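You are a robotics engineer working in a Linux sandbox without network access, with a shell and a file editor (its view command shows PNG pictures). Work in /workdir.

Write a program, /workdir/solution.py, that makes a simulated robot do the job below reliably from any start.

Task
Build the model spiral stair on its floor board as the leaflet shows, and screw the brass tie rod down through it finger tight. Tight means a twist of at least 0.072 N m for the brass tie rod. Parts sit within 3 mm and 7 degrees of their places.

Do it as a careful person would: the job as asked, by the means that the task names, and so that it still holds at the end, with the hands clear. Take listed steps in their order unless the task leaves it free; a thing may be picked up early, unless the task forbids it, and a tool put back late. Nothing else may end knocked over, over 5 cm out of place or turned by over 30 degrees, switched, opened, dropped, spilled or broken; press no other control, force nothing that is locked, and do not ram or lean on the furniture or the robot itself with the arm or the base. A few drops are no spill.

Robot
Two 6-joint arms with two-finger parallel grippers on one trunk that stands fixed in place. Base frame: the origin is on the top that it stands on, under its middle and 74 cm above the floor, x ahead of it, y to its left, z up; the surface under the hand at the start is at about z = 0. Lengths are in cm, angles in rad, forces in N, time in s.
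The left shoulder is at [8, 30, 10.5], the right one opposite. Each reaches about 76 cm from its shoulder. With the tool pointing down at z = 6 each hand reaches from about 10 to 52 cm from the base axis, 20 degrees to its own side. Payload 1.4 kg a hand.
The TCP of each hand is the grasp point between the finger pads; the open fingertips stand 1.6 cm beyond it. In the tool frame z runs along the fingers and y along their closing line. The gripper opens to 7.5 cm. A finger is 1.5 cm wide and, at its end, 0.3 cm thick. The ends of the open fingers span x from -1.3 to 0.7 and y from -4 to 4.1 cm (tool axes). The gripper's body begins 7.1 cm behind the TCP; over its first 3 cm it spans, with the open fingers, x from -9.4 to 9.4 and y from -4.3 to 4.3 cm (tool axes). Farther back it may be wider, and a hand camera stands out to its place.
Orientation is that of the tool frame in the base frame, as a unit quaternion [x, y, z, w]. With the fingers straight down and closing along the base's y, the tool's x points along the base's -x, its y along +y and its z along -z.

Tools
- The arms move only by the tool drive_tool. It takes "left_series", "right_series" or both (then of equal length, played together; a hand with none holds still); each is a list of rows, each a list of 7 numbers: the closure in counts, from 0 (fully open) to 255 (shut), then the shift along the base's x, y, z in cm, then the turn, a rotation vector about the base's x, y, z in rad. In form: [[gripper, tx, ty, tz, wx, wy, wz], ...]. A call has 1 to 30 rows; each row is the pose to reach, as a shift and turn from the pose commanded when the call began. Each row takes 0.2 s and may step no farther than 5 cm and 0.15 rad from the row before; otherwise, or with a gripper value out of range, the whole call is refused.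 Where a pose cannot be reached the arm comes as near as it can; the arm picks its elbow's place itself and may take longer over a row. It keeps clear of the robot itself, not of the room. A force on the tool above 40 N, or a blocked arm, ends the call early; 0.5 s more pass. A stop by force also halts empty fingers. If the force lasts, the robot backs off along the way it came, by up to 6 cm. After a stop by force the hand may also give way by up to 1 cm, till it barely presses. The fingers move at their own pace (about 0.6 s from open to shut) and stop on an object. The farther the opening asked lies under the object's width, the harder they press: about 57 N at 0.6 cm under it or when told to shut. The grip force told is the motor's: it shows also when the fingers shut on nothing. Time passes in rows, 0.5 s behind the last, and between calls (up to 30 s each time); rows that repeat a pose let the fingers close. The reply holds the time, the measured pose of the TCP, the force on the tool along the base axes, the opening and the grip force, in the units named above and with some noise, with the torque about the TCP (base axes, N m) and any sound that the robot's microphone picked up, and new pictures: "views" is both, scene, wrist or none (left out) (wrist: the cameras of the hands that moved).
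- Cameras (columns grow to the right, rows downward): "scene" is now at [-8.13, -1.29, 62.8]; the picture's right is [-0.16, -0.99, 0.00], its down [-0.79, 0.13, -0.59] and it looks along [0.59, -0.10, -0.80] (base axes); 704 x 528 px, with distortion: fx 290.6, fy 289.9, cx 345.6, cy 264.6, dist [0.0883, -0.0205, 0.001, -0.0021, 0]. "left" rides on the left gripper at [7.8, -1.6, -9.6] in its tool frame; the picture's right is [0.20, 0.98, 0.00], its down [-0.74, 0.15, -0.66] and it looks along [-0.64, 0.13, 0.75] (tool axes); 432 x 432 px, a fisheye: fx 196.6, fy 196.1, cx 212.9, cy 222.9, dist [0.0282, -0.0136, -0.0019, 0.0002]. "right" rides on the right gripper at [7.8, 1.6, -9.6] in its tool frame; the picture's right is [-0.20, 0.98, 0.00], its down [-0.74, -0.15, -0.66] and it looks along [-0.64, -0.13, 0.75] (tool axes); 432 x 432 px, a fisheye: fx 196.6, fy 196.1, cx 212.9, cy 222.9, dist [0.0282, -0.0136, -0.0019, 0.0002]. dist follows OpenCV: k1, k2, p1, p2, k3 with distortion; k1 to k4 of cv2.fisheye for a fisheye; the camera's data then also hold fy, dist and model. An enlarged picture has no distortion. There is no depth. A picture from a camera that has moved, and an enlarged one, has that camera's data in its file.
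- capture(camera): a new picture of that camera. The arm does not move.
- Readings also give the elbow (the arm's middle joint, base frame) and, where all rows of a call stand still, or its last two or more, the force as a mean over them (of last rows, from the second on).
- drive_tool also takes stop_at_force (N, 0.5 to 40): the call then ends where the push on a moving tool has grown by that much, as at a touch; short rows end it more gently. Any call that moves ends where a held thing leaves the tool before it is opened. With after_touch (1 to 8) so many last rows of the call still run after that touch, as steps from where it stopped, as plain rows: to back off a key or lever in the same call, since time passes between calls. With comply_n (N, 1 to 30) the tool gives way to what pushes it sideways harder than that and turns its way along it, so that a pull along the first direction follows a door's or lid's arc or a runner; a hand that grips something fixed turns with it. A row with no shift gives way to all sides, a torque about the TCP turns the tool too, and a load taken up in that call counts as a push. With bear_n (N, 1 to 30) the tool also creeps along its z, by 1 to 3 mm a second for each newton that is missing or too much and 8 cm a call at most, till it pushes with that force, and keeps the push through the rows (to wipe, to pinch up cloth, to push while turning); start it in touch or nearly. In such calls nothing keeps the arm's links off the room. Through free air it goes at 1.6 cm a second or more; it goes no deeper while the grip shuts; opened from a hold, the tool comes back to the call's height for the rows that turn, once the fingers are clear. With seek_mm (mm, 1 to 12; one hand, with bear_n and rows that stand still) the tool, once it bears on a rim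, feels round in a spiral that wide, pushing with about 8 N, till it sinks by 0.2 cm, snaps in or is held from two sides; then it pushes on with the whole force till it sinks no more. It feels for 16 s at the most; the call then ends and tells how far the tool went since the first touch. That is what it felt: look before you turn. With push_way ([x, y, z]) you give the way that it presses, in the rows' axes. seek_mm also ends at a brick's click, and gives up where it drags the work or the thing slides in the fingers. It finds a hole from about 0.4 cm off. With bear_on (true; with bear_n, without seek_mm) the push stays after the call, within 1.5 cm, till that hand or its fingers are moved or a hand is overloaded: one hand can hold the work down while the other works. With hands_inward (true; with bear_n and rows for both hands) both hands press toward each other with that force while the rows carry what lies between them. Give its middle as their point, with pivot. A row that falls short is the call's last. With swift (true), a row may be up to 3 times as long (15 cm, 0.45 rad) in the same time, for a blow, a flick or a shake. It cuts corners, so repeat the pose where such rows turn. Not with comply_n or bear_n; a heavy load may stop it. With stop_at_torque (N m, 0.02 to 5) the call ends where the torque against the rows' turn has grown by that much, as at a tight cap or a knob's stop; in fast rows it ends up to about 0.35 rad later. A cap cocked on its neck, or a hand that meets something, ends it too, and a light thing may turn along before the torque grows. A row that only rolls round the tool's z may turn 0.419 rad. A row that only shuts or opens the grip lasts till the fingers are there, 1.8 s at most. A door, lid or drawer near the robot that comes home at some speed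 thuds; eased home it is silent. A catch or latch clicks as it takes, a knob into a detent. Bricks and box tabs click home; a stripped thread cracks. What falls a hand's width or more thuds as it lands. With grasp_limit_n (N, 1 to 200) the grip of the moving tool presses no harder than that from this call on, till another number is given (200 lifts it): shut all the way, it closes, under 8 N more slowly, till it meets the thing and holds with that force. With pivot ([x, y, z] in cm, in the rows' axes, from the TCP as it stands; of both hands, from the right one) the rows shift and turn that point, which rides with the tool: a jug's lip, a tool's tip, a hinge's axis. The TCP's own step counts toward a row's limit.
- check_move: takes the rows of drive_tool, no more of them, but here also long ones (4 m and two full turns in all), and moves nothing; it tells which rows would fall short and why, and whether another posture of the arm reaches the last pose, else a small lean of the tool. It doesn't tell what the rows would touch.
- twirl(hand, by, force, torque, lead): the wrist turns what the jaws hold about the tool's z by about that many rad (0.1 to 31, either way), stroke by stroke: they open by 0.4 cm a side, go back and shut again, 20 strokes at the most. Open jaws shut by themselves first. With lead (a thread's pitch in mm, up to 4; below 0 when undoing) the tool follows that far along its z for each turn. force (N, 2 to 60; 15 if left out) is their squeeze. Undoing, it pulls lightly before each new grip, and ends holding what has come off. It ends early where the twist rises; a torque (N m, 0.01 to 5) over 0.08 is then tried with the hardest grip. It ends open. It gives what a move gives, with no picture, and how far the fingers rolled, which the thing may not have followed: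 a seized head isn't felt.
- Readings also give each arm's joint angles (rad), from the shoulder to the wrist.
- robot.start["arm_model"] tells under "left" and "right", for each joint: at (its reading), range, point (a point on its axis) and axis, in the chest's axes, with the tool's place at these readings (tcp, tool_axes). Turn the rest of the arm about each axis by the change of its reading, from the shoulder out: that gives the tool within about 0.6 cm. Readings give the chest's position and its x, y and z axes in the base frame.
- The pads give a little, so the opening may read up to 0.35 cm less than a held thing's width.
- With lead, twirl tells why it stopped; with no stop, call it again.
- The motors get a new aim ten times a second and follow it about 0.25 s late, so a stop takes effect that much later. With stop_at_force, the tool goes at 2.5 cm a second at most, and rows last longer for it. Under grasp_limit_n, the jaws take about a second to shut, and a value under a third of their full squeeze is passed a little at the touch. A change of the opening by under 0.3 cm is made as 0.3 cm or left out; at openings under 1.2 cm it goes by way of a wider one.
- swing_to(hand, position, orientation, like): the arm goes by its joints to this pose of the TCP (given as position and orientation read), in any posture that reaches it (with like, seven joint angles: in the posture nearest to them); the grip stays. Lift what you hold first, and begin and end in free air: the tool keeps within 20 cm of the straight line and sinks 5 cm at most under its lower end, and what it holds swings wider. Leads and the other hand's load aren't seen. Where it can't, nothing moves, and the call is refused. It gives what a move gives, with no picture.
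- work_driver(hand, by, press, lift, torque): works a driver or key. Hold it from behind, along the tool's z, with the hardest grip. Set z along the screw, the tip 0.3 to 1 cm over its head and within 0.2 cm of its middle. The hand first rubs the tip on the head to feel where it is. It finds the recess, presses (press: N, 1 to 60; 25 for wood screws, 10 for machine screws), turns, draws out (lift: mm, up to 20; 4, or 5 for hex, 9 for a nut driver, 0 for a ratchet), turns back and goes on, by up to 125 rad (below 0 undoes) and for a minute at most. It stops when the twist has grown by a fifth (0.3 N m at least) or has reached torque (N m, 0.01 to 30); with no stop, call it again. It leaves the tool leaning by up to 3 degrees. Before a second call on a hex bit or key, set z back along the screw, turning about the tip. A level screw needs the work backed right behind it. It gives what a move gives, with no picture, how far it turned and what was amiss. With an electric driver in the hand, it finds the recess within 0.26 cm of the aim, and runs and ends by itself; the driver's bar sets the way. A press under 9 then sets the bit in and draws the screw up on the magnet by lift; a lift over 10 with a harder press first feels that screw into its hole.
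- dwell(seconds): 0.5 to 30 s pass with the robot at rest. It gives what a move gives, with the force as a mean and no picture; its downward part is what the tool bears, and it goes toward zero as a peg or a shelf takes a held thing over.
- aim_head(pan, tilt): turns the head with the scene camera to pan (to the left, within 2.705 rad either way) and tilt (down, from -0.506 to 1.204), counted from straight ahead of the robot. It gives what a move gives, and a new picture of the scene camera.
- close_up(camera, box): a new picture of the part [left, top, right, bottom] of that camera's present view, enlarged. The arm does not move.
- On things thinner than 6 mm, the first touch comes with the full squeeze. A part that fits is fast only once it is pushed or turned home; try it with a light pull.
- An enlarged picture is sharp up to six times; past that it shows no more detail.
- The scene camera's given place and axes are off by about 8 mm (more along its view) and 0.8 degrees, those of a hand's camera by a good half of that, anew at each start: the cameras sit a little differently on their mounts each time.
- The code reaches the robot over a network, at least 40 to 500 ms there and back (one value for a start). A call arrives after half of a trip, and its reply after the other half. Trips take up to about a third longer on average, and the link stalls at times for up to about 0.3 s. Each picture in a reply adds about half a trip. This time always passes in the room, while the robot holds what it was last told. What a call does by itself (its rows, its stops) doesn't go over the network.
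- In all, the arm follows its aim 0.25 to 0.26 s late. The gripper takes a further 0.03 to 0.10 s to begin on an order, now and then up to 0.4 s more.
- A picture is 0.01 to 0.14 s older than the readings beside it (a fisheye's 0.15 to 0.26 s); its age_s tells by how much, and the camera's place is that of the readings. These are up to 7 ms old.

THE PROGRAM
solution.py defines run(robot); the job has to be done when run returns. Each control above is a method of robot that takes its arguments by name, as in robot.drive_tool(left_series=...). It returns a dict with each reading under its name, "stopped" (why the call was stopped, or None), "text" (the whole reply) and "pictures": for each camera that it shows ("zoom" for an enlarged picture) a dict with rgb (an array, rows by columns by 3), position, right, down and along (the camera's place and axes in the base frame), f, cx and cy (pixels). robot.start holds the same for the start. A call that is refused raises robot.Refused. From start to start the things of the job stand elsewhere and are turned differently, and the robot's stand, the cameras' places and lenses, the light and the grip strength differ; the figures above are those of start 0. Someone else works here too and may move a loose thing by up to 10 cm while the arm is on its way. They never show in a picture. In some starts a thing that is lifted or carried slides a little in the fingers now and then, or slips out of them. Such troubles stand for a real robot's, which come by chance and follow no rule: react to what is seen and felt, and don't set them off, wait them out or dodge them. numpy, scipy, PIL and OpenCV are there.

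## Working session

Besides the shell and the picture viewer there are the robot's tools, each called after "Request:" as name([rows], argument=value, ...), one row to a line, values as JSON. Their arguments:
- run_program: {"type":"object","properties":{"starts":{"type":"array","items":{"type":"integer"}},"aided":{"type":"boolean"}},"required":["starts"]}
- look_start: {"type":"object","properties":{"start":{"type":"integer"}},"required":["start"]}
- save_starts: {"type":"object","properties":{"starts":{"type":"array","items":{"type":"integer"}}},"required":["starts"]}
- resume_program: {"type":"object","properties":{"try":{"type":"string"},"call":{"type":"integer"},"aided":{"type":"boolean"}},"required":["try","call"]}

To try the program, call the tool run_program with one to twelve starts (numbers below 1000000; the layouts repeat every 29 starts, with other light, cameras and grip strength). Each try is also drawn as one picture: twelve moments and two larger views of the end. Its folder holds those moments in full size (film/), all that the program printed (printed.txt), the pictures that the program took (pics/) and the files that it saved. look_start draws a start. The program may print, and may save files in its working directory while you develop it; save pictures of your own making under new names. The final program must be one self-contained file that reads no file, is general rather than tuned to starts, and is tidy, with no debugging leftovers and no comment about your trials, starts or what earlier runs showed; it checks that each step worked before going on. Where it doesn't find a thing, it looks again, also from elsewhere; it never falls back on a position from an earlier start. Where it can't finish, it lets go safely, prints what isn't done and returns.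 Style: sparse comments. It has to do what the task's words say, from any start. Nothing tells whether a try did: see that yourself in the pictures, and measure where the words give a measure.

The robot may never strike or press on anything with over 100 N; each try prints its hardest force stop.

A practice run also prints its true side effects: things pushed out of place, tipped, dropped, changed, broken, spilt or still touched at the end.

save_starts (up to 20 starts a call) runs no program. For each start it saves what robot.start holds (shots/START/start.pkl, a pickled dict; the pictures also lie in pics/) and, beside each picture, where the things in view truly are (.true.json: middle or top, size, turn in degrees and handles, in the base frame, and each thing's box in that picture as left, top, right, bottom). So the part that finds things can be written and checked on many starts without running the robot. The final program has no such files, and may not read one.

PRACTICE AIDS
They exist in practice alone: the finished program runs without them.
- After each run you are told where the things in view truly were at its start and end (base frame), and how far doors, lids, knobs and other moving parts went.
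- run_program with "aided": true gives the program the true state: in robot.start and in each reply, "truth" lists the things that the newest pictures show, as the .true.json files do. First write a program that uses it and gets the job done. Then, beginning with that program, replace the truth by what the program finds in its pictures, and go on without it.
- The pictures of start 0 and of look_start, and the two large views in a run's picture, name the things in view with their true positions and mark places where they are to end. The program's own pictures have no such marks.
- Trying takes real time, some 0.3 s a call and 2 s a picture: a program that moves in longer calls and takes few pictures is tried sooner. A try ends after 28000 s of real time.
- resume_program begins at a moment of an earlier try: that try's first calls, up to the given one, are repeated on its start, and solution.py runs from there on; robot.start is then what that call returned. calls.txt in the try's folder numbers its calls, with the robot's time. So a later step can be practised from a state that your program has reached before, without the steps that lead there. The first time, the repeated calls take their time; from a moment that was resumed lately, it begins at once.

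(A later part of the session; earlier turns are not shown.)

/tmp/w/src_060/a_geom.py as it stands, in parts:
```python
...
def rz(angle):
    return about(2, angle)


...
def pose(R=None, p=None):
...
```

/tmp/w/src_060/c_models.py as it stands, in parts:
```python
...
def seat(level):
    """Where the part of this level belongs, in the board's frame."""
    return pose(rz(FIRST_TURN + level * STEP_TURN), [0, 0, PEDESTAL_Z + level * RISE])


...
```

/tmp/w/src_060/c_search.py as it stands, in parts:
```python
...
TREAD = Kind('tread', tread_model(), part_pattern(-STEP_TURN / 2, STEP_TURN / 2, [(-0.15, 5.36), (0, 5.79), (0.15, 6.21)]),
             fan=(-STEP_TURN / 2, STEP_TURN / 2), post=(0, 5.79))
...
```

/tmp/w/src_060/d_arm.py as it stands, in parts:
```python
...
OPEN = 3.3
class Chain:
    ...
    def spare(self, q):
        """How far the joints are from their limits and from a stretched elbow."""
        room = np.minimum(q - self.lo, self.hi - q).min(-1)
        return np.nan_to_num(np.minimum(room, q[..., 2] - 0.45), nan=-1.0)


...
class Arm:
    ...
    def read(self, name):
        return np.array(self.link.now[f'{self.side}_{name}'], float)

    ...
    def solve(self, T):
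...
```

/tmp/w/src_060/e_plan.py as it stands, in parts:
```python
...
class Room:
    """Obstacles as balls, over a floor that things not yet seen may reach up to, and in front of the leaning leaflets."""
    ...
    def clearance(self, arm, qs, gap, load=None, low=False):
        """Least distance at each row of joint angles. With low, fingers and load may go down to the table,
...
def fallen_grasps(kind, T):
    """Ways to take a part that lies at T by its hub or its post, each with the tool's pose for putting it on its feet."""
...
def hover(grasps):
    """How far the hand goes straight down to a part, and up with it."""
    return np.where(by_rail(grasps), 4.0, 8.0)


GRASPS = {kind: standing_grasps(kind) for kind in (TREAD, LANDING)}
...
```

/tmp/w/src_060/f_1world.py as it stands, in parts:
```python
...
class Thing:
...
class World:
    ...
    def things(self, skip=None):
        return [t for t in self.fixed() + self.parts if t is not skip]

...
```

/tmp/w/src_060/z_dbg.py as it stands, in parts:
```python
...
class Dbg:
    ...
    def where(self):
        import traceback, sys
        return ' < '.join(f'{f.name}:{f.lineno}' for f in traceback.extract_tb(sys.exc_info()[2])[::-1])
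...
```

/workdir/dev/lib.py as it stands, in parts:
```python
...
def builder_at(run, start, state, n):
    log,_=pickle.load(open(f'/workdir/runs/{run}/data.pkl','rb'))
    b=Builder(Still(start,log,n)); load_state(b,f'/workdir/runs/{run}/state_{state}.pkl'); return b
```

```bash
cd /workdir && ls runs/059_start160/state_* | head -20 | tr '\n' ' '; cat > dev/an77.py <<'EOF'
exec(open('/workdir/dev/lib.py').read())
st=sorted(glob.glob('/workdir/runs/059_start160/state_0*.pkl'))
tag=[s[-8:-4] for s in st if 300<int(s[-8:-4])<360][0]
b=builder_at('059_start160',160,tag,int(tag)); w=b.world
w.board.T=pose(rz(np.radians(-97)),[22.9,11.3,0]); w.stack=[seat(k) for k in range(8)]
part=Thing(TREAD,pose(rz(np.radians(-176)),[8.0,17.3,0])); w.parts=[part]
for a in b.arms: a.barred=[]; a.postures=np.zeros((0,6)); a.errors=np.zeros((0,6))
def strict(arm,G,things):
    room=w.room(arm,things)
    tools=np.array([part.T]*3)[:,None]@G; tools[...,2,3]+=np.outer([0,0.4,1],hover(G))
    qs=arm.solve(tools); spare=arm.chain.spare(qs).min(0); ok=spare>0.03
    out=np.full((len(G),3),-9.0); out[:,0]=spare
    if ok.any():
        out[ok,1]=room.clearance(arm,qs[:,ok].reshape(-1,6),OPEN,low=True).reshape(3,-1).min(0)
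        r2=Room(np.array([[99,99,0,1.]]),room.body,-99,999,room.bases)
        out[ok,2]=r2.clearance(arm,qs[:,ok].reshape(-1,6),OPEN).reshape(3,-1).min(0)
    return out
if __name__=='__main__':
  for name,G in (('standing',GRASPS[TREAD]),('fallen',fallen_grasps(TREAD,part.T))):
    for arm in b.arms:
        o=strict(arm,G.poses,w.things(part))
        print(name,arm.side,len(G.cost),(o[:,1]>0.2).sum())
        for g in np.argsort(-np.where(o[:,1]>0.2,o[:,2],-99))[:8]:
            T=part.T@G.poses[g]
            if o[g,1]>0.2: print('   spare %.2f clear %.2f own %.2f'%tuple(o[g]),'tcp',T[:3,3],'yaw %.0f'%np.degrees(math.atan2(T[0,1],T[1,1])*-1),'z',T[:3,2],'cost %.1f'%G.cost[g])
EOF
python3 dev/an77.py
```

```text
runs/059_start160/state_0067.pkl runs/059_start160/state_0101.pkl runs/059_start160/state_0102.pkl runs/059_start160/state_0103.pkl runs/059_start160/state_0104.pkl runs/059_start160/state_0105.pkl runs/059_start160/state_0106.pkl runs/059_start160/state_0107.pkl runs/059_start160/state_0108.pkl runs/059_start160/state_0109.pkl runs/059_start160/state_0110.pkl runs/059_start160/state_0116.pkl runs/059_start160/state_0119.pkl runs/059_start160/state_0120.pkl runs/059_start160/state_0149.pkl runs/059_start160/state_0193.pkl runs/059_start160/state_0200.pkl runs/059_start160/state_0233.pkl runs/059_start160/state_0234.pkl runs/059_start160/state_0282.pkl standing left 217 33
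   spare 0.26 clear 0.63 own 0.83 tcp [ 7.84 17.46  2.24] yaw -44 z [ 0.1  -0.1  -0.99] cost 2.8
   spare 0.05 clear 0.49 own 0.49 tcp [ 7.98 16.68  2.16] yaw -92 z [ 0.01  0.41 -0.91] cost 8.0
   spare 0.29 clear 0.43 own 0.43 tcp [ 7.67 17.62  2.25] yaw -44 z [ 0.2  -0.19 -0.96] cost 1.9
   spare 0.25 clear 0.39 own 0.33 tcp [ 7.81 17.42  1.99] yaw -32 z [ 0.12 -0.07 -0.99] cost 2.1
   spare 0.28 clear 0.38 own 0.25 tcp [ 7.87 17.49  2.24] yaw -56 z [ 0.08 -0.12 -0.99] cost 2.9
   spare 0.30 clear 0.38 own 0.24 tcp [ 1.98 17.35  6.22] yaw -86 z [ 0.01 -0.16 -0.99] cost 5.3
   spare 0.12 clear 0.36 own 0.05 tcp [ 7.99 16.87  2.1 ] yaw -92 z [ 0.01  0.28 -0.96] cost 6.7
   spare 0.31 clear 0.35 own -0.01 tcp [ 7.74 17.68  2.25] yaw -56 z [ 0.15 -0.23 -0.96] cost 1.8
standing right 217 5
   spare 0.82 clear 0.79 own 0.79 tcp [ 8.16 16.4   2.17] yaw 100 z [-0.09  0.52 -0.85] cost 1.7
   spare 0.84 clear 0.35 own 0.01 tcp [ 7.97 16.39  2.17] yaw 88 z [ 0.02  0.53 -0.85] cost 1.7
   spare 0.83 clear 0.24 own -0.86 tcp [ 7.78 16.42  2.17] yaw 76 z [ 0.13  0.52 -0.85] cost 2.1
   spare 0.58 clear 0.22 own -0.97 tcp [ 8.12 16.62  2.22] yaw 100 z [-0.07  0.4  -0.91] cost 1.3
   spare 0.59 clear 0.20 own -1.13 tcp [ 7.98 16.61  2.22] yaw 88 z [ 0.01  0.41 -0.91] cost 1.3
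fallen left 447 68
   spare 0.05 clear 1.40 own 2.30 tcp [ 1.65 16.79  5.12] yaw -166 z [ 0.62  0.16 -0.77] cost 4.1
   spare 0.20 clear 0.73 own 2.02 tcp [ 1.82 16.79  2.47] yaw -156 z [ 0.46  0.2  -0.87] cost 3.7
   spare 0.15 clear 1.99 own 1.99 tcp [ 1.82 16.79  3.77] yaw -156 z [ 0.46  0.2  -0.87] cost 3.3
   spare 0.21 clear 1.95 own 1.95 tcp [ 1.98 16.86  3.8 ] yaw -156 z [ 0.31  0.14 -0.94] cost 3.3
   spare 0.27 clear 1.92 own 1.92 tcp [ 1.98 16.86  2.5 ] yaw -156 z [ 0.31  0.14 -0.94] cost 3.7
   spare 0.22 clear 0.73 own 1.83 tcp [ 1.81 16.83  2.47] yaw -166 z [ 0.49  0.12 -0.87] cost 4.0
   spare 0.17 clear 1.79 own 1.79 tcp [ 1.81 16.83  3.77] yaw -166 z [ 0.49  0.12 -0.87] cost 3.4
   spare 0.28 clear 1.75 own 1.75 tcp [ 1.97 16.87  2.5 ] yaw -166 z [ 0.33  0.08 -0.94] cost 4.0
fallen right 447 2
   spare 0.32 clear 0.34 own -0.09 tcp [ 2.06 16.87  2.5 ] yaw -16 z [-0.33  0.09 -0.94] cost 3.2
   spare 0.23 clear 0.26 own -0.69 tcp [ 2.06 16.88  2.5 ] yaw -6 z [-0.34  0.04 -0.94] cost 3.5
```

```bash
cd /workdir; cmp solution.py /tmp/w/final_060.py && echo same; diff -rq src /tmp/w/src_060; wc solution.py; ls runs | tail -15
```

```text
same
  2741  17346 137774 solution.py
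059_start169
059_start170
059_start171
061_start184
061_start185
061_start186
061_start187
061_start188
061_start189
061_start190
061_start191
061_start192
061_start193
061_start194
061_start195
```

```bash
cd /workdir; cat src/f_3stack.py
```

```text
# ---------------------------------------------------------------- stacking

HOPELESS = 30.0


def approach(level):
    """A part's last poses over its seat, kept off the rail of the tread below."""
    return [pose(None, [0, 1.5, max(3.0, 9.5 - seat(level)[2, 3])]), pose(None, [0, 0.5, 1.9]), np.eye(4)]


class Stacker(Mover):
    def lifting(self, grasps, T, things, leeway=0):
        """The effort of lifting a part from T, for each arm and grasp."""
        return np.array([lift_effort(arm, self.world.room(arm, things), T, grasps, leeway) for arm in self.arms])

    def seating(self, level):
        world, grasps = self.world, GRASPS[kind_at(level)]
        stages = [world.board.T @ seat(level) @ T for T in approach(level)[::-1]]
        costs = []
        for arm in self.arms:
            room = world.room(arm, world.fixed(level))
            local = apply(inv(stages[0]), room.balls[:, :3])
            room.balls = room.balls[(local[:, 2] + room.balls[:, 3] > 0) & (np.linalg.norm(local, axis=1) > 2)]
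            costs.append(np.where(by_rail(grasps.poses), np.inf, grasps.cost + effort(arm, room, stages, grasps.poses)))
        return np.array(costs)

    def choose(self):
        """The next move as arm, part, grasp and the place on the table to take it to (None: to its seat)."""
        world = self.world
        level, parts = len(world.stack), [p for p in world.parts if not p.fallen]
        levels = range(level, TREADS + 1)
        seats = {k: self.seating(k) for k in levels}
        for part in world.parts:
            urgent = all(p.kind is not kind_at(level) for p in parts)
            move = part.fallen and self.righting(part, seats[level if part.kind is TREAD else TREADS], 1 if urgent else 0.5)
            if move:
                return move
        now = [self.lifting(GRASPS[p.kind].poses, p.T, world.things(p)) + 3 * p.failures for p in parts]
        later = [{k: self.lifting(GRASPS[p.kind].poses, p.T, world.fixed(k)) for k in (3, 6, 9) if k > level} for p in parts]
        cost = np.full((len(parts), len(levels)), 1e4)
        for (i, p), k in itertools.product(enumerate(parts), levels):
            if p.kind is kind_at(k):
                lift = now[i] if k == level else later[i][3 * math.ceil(k / 3)]
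                cost[i, k - level] = min((lift + seats[k]).min(), HOPELESS * (1 + np.isinf(lift).all() * (1 + (k == level))))
        cost[:, 0] -= 200
        order = {level + k: i for i, k in zip(*linear_sum_assignment(cost))}
        DBG.say('plan', [(int(k), int(i), round(float(cost[i, k - level] + 200 * (k == level)), 1)) for k, i in sorted(order.items())])  #D
        for k, i in order.items():
            if cost[i, k - level] == 2 * HOPELESS:
                move = self.restage(parts[i], GRASPS[parts[i].kind], now[i], seats[k])
                if move:
                    return move
        i = order.get(level)
        if i is None or parts[i].kind is not kind_at(level):
            raise Halted(f'no {kind_at(level).name} is to be seen')
        total = now[i] + seats[level]
        if total.min() < HOPELESS:
            a, g = np.unravel_index(total.argmin(), total.shape)
            return self.arms[a], parts[i], GRASPS[parts[i].kind].poses[g], None
        move = self.restage(parts[i], GRASPS[parts[i].kind], now[i], seats[level])
        if move is None:
            for arm in self.arms:
                arm.barred, arm.caution = [], arm.caution * 0.5
            raise Halted(f'the {parts[i].kind.name} is out of reach')
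        return move

    def righting(self, part, seating, leeway):
        """A move that puts a fallen part back on its feet, or None."""
        grasps = fallen_grasps(part.kind, part.T)
        if len(grasps.cost) == 0:
            return None
        lift = self.lifting(grasps.poses, part.T, self.world.things(part), leeway)
        best = np.argsort((lift + grasps.cost).min(0))[:100]
        DBG.say('fallen', part.T[:3, 2], part.T[:3, 3], len(grasps.cost), np.isfinite(lift).sum(1), (lift + grasps.cost).min())  #D
        return self.restage(part, Grasps(*(a[best] for a in grasps)), lift[:, best], seating)

    def bare_places(self, foot, others, own=None):
        """Random poses on the table at which these points find it bare, or taken only by the thing that is to go there."""
        world = self.world
        for arm in self.arms:
            self.park(arm)
        view, hiding = world.scene(), world.arm_bodies()
        bare = (np.ptp(view.rgb, axis=2) < 28) & (view.rgb.mean(2) > 110)
        taken = np.vstack([t.balls for t in others])[:, :2]
        for x, y, turn in self.rng.uniform([10, world.area[0, 1] + 8, -np.pi], [world.back - 4, world.area[1, 1] - 8, np.pi], (3000, 3)):
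            T = pose(rz(turn), [x, y, 0])
            points = apply(T, foot)
            free = view.sample(view.project(points), bare * 1.0) > 0.9
            if own:
                free |= cdist(points[:, :2], own.balls[:, :2]).min(1) < 1.5
            if free.all() and cdist(points[:, :2], taken).min() > 2 and world.shown(view, hiding, T[None, :3, 3])[0] == 1:
                yield T

    def restage(self, part, grasps, lift, seating):
        """A move to a bare place on the table from which the part can be seated, or None."""
        world, kind = self.world, part.kind
        if np.isinf(lift).all():
            return None
        others = [t for t in world.parts if t is not part] + world.fixed(TREADS)
        foot, best = kind.balls[kind.balls[:, 2] < 1, :3], (np.inf, None)
        for tried, T in enumerate(self.bare_places(np.vstack([ring(2.5, 0, 8), 1.3 * foot, foot]), others, part)):
            there = self.lifting(GRASPS[kind].poses, T, others)
            first = lift + grasps.cost + (self.lifting(grasps.puts, T, others) if part.fallen else there)
            cost = 0.5 * first.min() + min((there + seating).min(), 2 * HOPELESS + 0.2 * np.linalg.norm(T[:2, 3] - [26, 0]))
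            if cost < best[0]:
                a, g = np.unravel_index(first.argmin(), first.shape)
                best = cost, (self.arms[a], part, grasps.poses[g], T)
            if tried > (150 if best[0] < HOPELESS else 500):
                break
        DBG.say('restage', kind.name, show(part.T), best[0], best[1] and show(best[1][3]))  #D
        return best[1]

    def pick(self, arm, part, grasp, spot):
        """Lifts a part, unless it is no longer as it was planned for."""
        world, kind, planned, height = self.world, part.kind, part.T, hover(grasp)
        self.acquaint(arm)
        self.move(arm, raised(part.T, height) @ grasp, part.T @ grasp)
        if part not in world.glance(arm, part.T[:2, 3], target=part) and not (world.upset and world.sight_fallen(arm, part)):
            world.parts.remove(part)
            arm.barred.append(arm.joints)
            raise Halted(f'a {kind.name} is gone')
        if part.kind is not kind or np.linalg.norm(between(planned, part.T) * [1, 1, 1, 8, 8, 8]) > 2 - part.fallen:
            return
        if np.isinf(lift_effort(arm, world.room(arm, world.things(part)), part.T, grasp[None], part.fallen)[0]):
            return
        arm.check(arm.solve(part.T[None] @ grasp), 0.7)
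        arm.line(raised(part.T, 2.5) @ grasp)
        L = inv(arm.tool) @ part.T
        views = [arm.look(), arm.look(apply(L, HUB_BOX), 1.6)]
        others = [arm.body()] + [(t.kind.solids, inv(arm.tool) @ t.T) for t in world.things(part) if t.distance(part) < 22]
        L, share = self.track(kind, L, views, others, 0.6)
        DBG.say('near', between(arm.tool @ L, part.T) * U, share)  #D
        DBG.draw('near', views, [(kind.solids, L)], others)  #D
        shift, turn = np.linalg.norm(between(arm.tool @ L, part.T).reshape(2, 3), axis=1)
        if share < 0.65 or shift > 1.2 or turn > 0.07 + 0.1 * part.fallen:
            part.failures += 1
            arm.barred.append(arm.solve(part.T @ grasp))
            arm.line(raised(arm.tool, height - 2.5))
            return
        arm.anchor(L, part.T)
        arm.line(raised(part.T, 0.2) @ grasp, 0.7)
        if np.abs(arm.settle(part.T @ grasp, near=(0.1, 0.1, 0.08), angle=0.03) * [1, 1, 1.5, 4, 4, 4]).max() > 0.35:
            arm.barred.append(arm.solve(part.T @ grasp))
            arm.line(raised(arm.tool, height))
            return
        L = inv(arm.tool) @ part.T
        arm.grip(0)
        DBG.say('gripped', arm.gap, arm.read('gripper_force'), between(grasp, inv(L)) * U)  #D
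        if abs(arm.gap - (0.2 if by_rail(grasp) else 1.95)) > 0.45:
            part.failures += 1
            raise Halted('the grasp missed')
        world.parts.remove(part)
        L[1, 3] = inv(grasp)[1, 3]
        world.held = Hold(arm, part, L, spot)
        arm.line(raised(arm.tool, height))
        self.in_hand()

    def track(self, kind, L, views, others, reach):
        """Fits a part near a pose in the tool's frame; if that fits badly, from poses slid along the fingers, too."""
        best = L, 0.0
        for attempt in range(14):
            T = L
            if attempt:
                turn = rot([0, self.rng.normal() * 0.012 * attempt, 0])
                T = pose(turn, self.rng.normal(size=3) * [1, 0.2, 1] * 0.035 * attempt) @ L
            if attempt or reach > 0.3:
                T = fit(kind.solids, T, views[:1], others, max(reach, 0.6))[0]
            T, share, _ = fit(kind.solids, T, views, others, 0.2)
            if share > best[1] + 0.06:
                best = T, share
            if best[1] > 0.78 - 0.015 * attempt:
                break
        return best

    def in_hand(self):
        hold = self.world.held
        arm, kind, L = hold.arm, hold.kind, hold.L
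        views = [arm.look(), arm.look(apply(L, HUB_BOX), 1.4)]
        T, share = self.track(kind, L, views, [arm.body()], 0.4)
        DBG.say('in hand', between(L, T) * U, share, arm.gap)  #D
        DBG.draw('held', views, [(kind.solids, T)], [arm.body()])  #D
        DBG.keep('held', views, L=T, gap=arm.gap)  #D
        if share < 0.55 or hold.lost:
            raise Halted(f'the {kind.name} is not in the fingers as it should be')
        hold.L = T
        return T

    def local_seat(self, B, views, others):
        """The next seat, from the topmost part rather than from the board as a whole."""
        world, level = self.world, len(self.world.stack)
        if level == 0:
            foot = fit(BOARD.solids[-4:], B, views, others + [(BOARD.solids[:-4], B)], 0.15, sigma=[0.05] * 3 + [1e-4] * 3)[0]
            return foot @ seat(0)
        below = [(BOARD.solids, B)] + [(TREAD.solids, B @ T) for T in world.stack[:-1]]
        top = inv(B) @ fit(TREAD.solids, B @ world.stack[-1], views, others + below, 0.15, sigma=(0.1, 0.1, 0.1, 0.003, 0.003, 0.05))[0]
        twist = heading(inv(seat(level - 1)) @ world.stack[-1]) + np.clip(heading(inv(world.stack[-1]) @ top), -0.015, 0.015)
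        DBG.say('   top', show(inv(seat(level - 1)) @ top) * [10, 10, 10, 1, 1, 1])  #D
        return B @ pose(None, top[:3, 3] - seat(level - 1)[:3, 3]) @ seat(level) @ pose(rz(twist - np.clip(twist, -0.02, 0.02)))

    def sight(self, arm, kind, L, reach=0.25):
        """The held part and its seat, both in the tool's frame."""
        world, level = self.world, len(self.world.stack)
        stair = world.stair_model()
        B = inv(arm.tool) @ world.board.T
        below = apply(B @ seat(level), block([-1.2, 1.2], [-1.2, 1.2], [-1.3, 0]))
        views = [arm.look(), arm.look(np.vstack([apply(L, HUB_BOX), below]))]
        L, held = self.track(kind, L, views, [arm.body(), (stair, B)], 0.25)
        others = [arm.body(), (kind.solids, L)]
        B, share = self.fit_stair(arm, views, others, reach)
        S = self.local_seat(B, views, others)
        DBG.say('sight: part in seat', show(inv(S) @ L) * [10, 10, 10, 1, 1, 1], held, share, 'innov', between(arm.tool @ B, world.board.T) * U, 'F', arm.read('contact_force'))  #D
        DBG.draw('sight', views, [(kind.solids, L), (stair, B)], [arm.body()])  #D
        DBG.keep('sight', views, L=L, B=B, gap=arm.gap, stack=list(world.stack))  #D
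        if min(held, share) < 0.5:
            raise Halted(f'the {kind.name} or its seat is not to be seen')
        arm.anchor(B, world.board.T)
        if world.held:
            world.held.L = L
        return L, S

    def poise(self, L, target, aside):
        """Brings the held part to where lowering it leads onto the spigot, or that far aside of it."""
        arm, kind = self.world.held.arm, self.world.held.kind
        for _ in range(5):
            poised = nudge(raised(target, SPIGOT - 0.05), np.r_[aside, 0, 0, 0] - 0.35 * arm.dip(L)[1])
            if np.linalg.norm(between(arm.tool @ L, poised)[:3]) > 0.6:
                arm.line(raised(poised, 0.1) @ inv(L), 1.2)
            arm.settle(poised, L, (0.05, 0.05, 0.13))
            L, S = self.sight(arm, kind, L)
            target = arm.tool @ S
            miss = between(target, arm.tool @ L)
            miss += arm.dip(L)[1] * (miss[2] - SPIGOT + 0.05) - np.r_[aside, 0, 0, 0]
            if np.linalg.norm(miss[:2]) < 0.08 and np.abs(miss[3:]).max() < 0.035:
                break
        return L, target, np.linalg.norm(miss[:2]) < 0.2 and np.abs(miss[3:]).max() < 0.06

    def descend(self, L, target):
        """Lowers the held part while it stays on its line, pressing harder where friction holds it up."""
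        arm = self.world.held.arm
        miss, press = between(target, arm.tool @ L), 0.0
        for _ in range(6):
            arm.lower(L, min(miss[2], 0.6) + press)
            before, miss = miss, between(target, arm.tool @ L)
            if miss[2] < 0.1 or np.linalg.norm(miss[:2]) > 0.3:
                break
            if before[2] - miss[2] < 0.04:
                if press > 0.9 or miss[2] > SPIGOT - 0.09:
                    break
                press += 0.5
        if press:
            arm.send([arm.joints])

    def mate(self, L, target):
        """Works the held part down onto the spigot."""
        arm, kind = self.world.held.arm, self.world.held.kind
        # The camera judges depth less well than width, so further tries go along its line of sight.
        along = unit(arm.tool[:3, :3] @ (L[:3, 3] - arm.camera.eye) * [1, 1, 0])
        for shift in (0, -0.07, 0.07, 0, -0.14, 0.14):
            L, target, ready = self.poise(L, target, shift * along)
            if not ready:
                continue
            self.descend(L, target)
            L, S = self.sight(arm, kind, L)
            target, height = arm.tool @ S, (inv(S) @ L)[2, 3]
            if height < 0.22:
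                return L
            arm.lower(L, height - SPIGOT - 0.3)
        raise Halted(f'the {kind.name} will not go onto its seat')

    def release(self, arm, kind, L):
        """Lets go of a part on its seat; gives its pose and the seat's, and whether it sits."""
        arm.grip(OPEN)
        self.world.held = None
        for _ in range(2):
            L, S = self.sight(arm, kind, L)
            miss = between(np.eye(4), inv(S) @ L)
            if miss[2] < 0.2 and np.linalg.norm(miss[:3]) < 0.45 and np.abs(miss[3:5]).max() < 0.05 and abs(miss[5]) < 0.1:
                return L, S, True
            self.link.call('dwell', seconds=1.5)
        return L, S, False

    def place(self):
        world, level, hold = self.world, len(self.world.stack), self.world.held
        arm, kind, L = hold.arm, hold.kind, hold.L
        over, beside, _ = approach(level)
        self.move(arm, world.board.T @ seat(level) @ over @ inv(L))
        L, S = self.sight(arm, kind, L, 1.0)
        target = arm.tool @ S
        arm.line(target @ beside @ inv(L), 1.2)
        for _ in range(3):
            L, S, sits = self.release(arm, kind, self.mate(L, target))
            if sits:
                break
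            target = arm.tool @ S
            arm.grip(0)
            if not 1.5 < arm.gap < 2.4:
                raise Halted(f'the {kind.name} does not sit')
            world.held = hold
            arm.lower(L, -SPIGOT - 0.2)
            L, S = self.sight(arm, kind, L)
        else:
            raise Halted(f'the {kind.name} does not sit')
        twist = wrap(heading(inv(seat(level)) @ inv(world.board.T) @ arm.tool @ L))
        world.stack.append(seat(level) @ pose(rz(twist)))
        DBG.say('SEATED', level, np.degrees(twist))  #D
        self.back_off(arm, 1.0)

    def set_down(self):
        """Stands the held part on its spot or, if that keeps failing, puts it back as it was."""
        world, hold = self.world, self.world.held
        arm, part, height = hold.arm, hold.thing, hover(inv(hold.L))
        T = part.T
        if hold.spot is not None and hold.failures < 2:
            T = hold.spot @ setting(part.kind, inv(hold.L))[0] if part.fallen else hold.spot
        DBG.say('set down', T[:3, 2], T[:3, 3], hold.failures)  #D
        self.move(arm, raised(T, height) @ inv(hold.L), T @ inv(hold.L))
        with contextlib.suppress(Halted):
            self.in_hand()
        arm.line(raised(T, 1.0) @ inv(hold.L))
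        arm.line(raised(T, -0.2) @ inv(hold.L), 0.4)
        arm.grip(OPEN)
        world.held = None
        part.T = upright(T)
        world.parts.append(part)
        arm.line(raised(arm.tool, height))
        if part not in world.glance(arm, T[:2, 3], target=part):
            raise Halted(f'the {part.kind.name} does not stand where it was put')

    def step(self):
        arm, part, grasp, spot = self.choose()
        DBG.say('CHOSE', arm.side, part.kind.name, show(part.T), 'grasp yaw', np.degrees(math.atan2(-grasp[1, 0], -grasp[0, 0])), 'tilt', math.acos(-grasp[2, 2]), grasp[:3, 3], spot is not None and show(spot))  #D
        self.pick(arm, part, grasp, spot)
```

```bash
cd /workdir; ls runs/061_start192 runs/061_start192/film | head -50; cat runs/061_start192/printed.txt; wc -l runs/061_start19[12]/calls.txt runs/061_start189/calls.txt runs/061_start190/calls.txt; grep -n -i -E "force|stopp|block" runs/061_start192/calls.txt | head -20; head -5 runs/061_start192/calls.txt | cut -c1-300
```

```text
runs/061_start192:
calls.txt
film
film.png
pics
printed.txt
solution.py

runs/061_start192/film:
00_0s.png
01_41s.png
02_109s.png
03_171s.png
04_270s.png
05_417s.png
06_614s.png
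07_760s.png
08_940s.png
09_1159s.png
10_1514s.png
11_1712s.png
 1162 runs/061_start191/calls.txt
  938 runs/061_start192/calls.txt
 1425 runs/061_start189/calls.txt
  870 runs/061_start190/calls.txt
 4395 total
1 0.2 s capture
2 3.2 s drive_tool
3 4.3 s swing_to
4 5.7 s dwell
5 6.1 s capture
```

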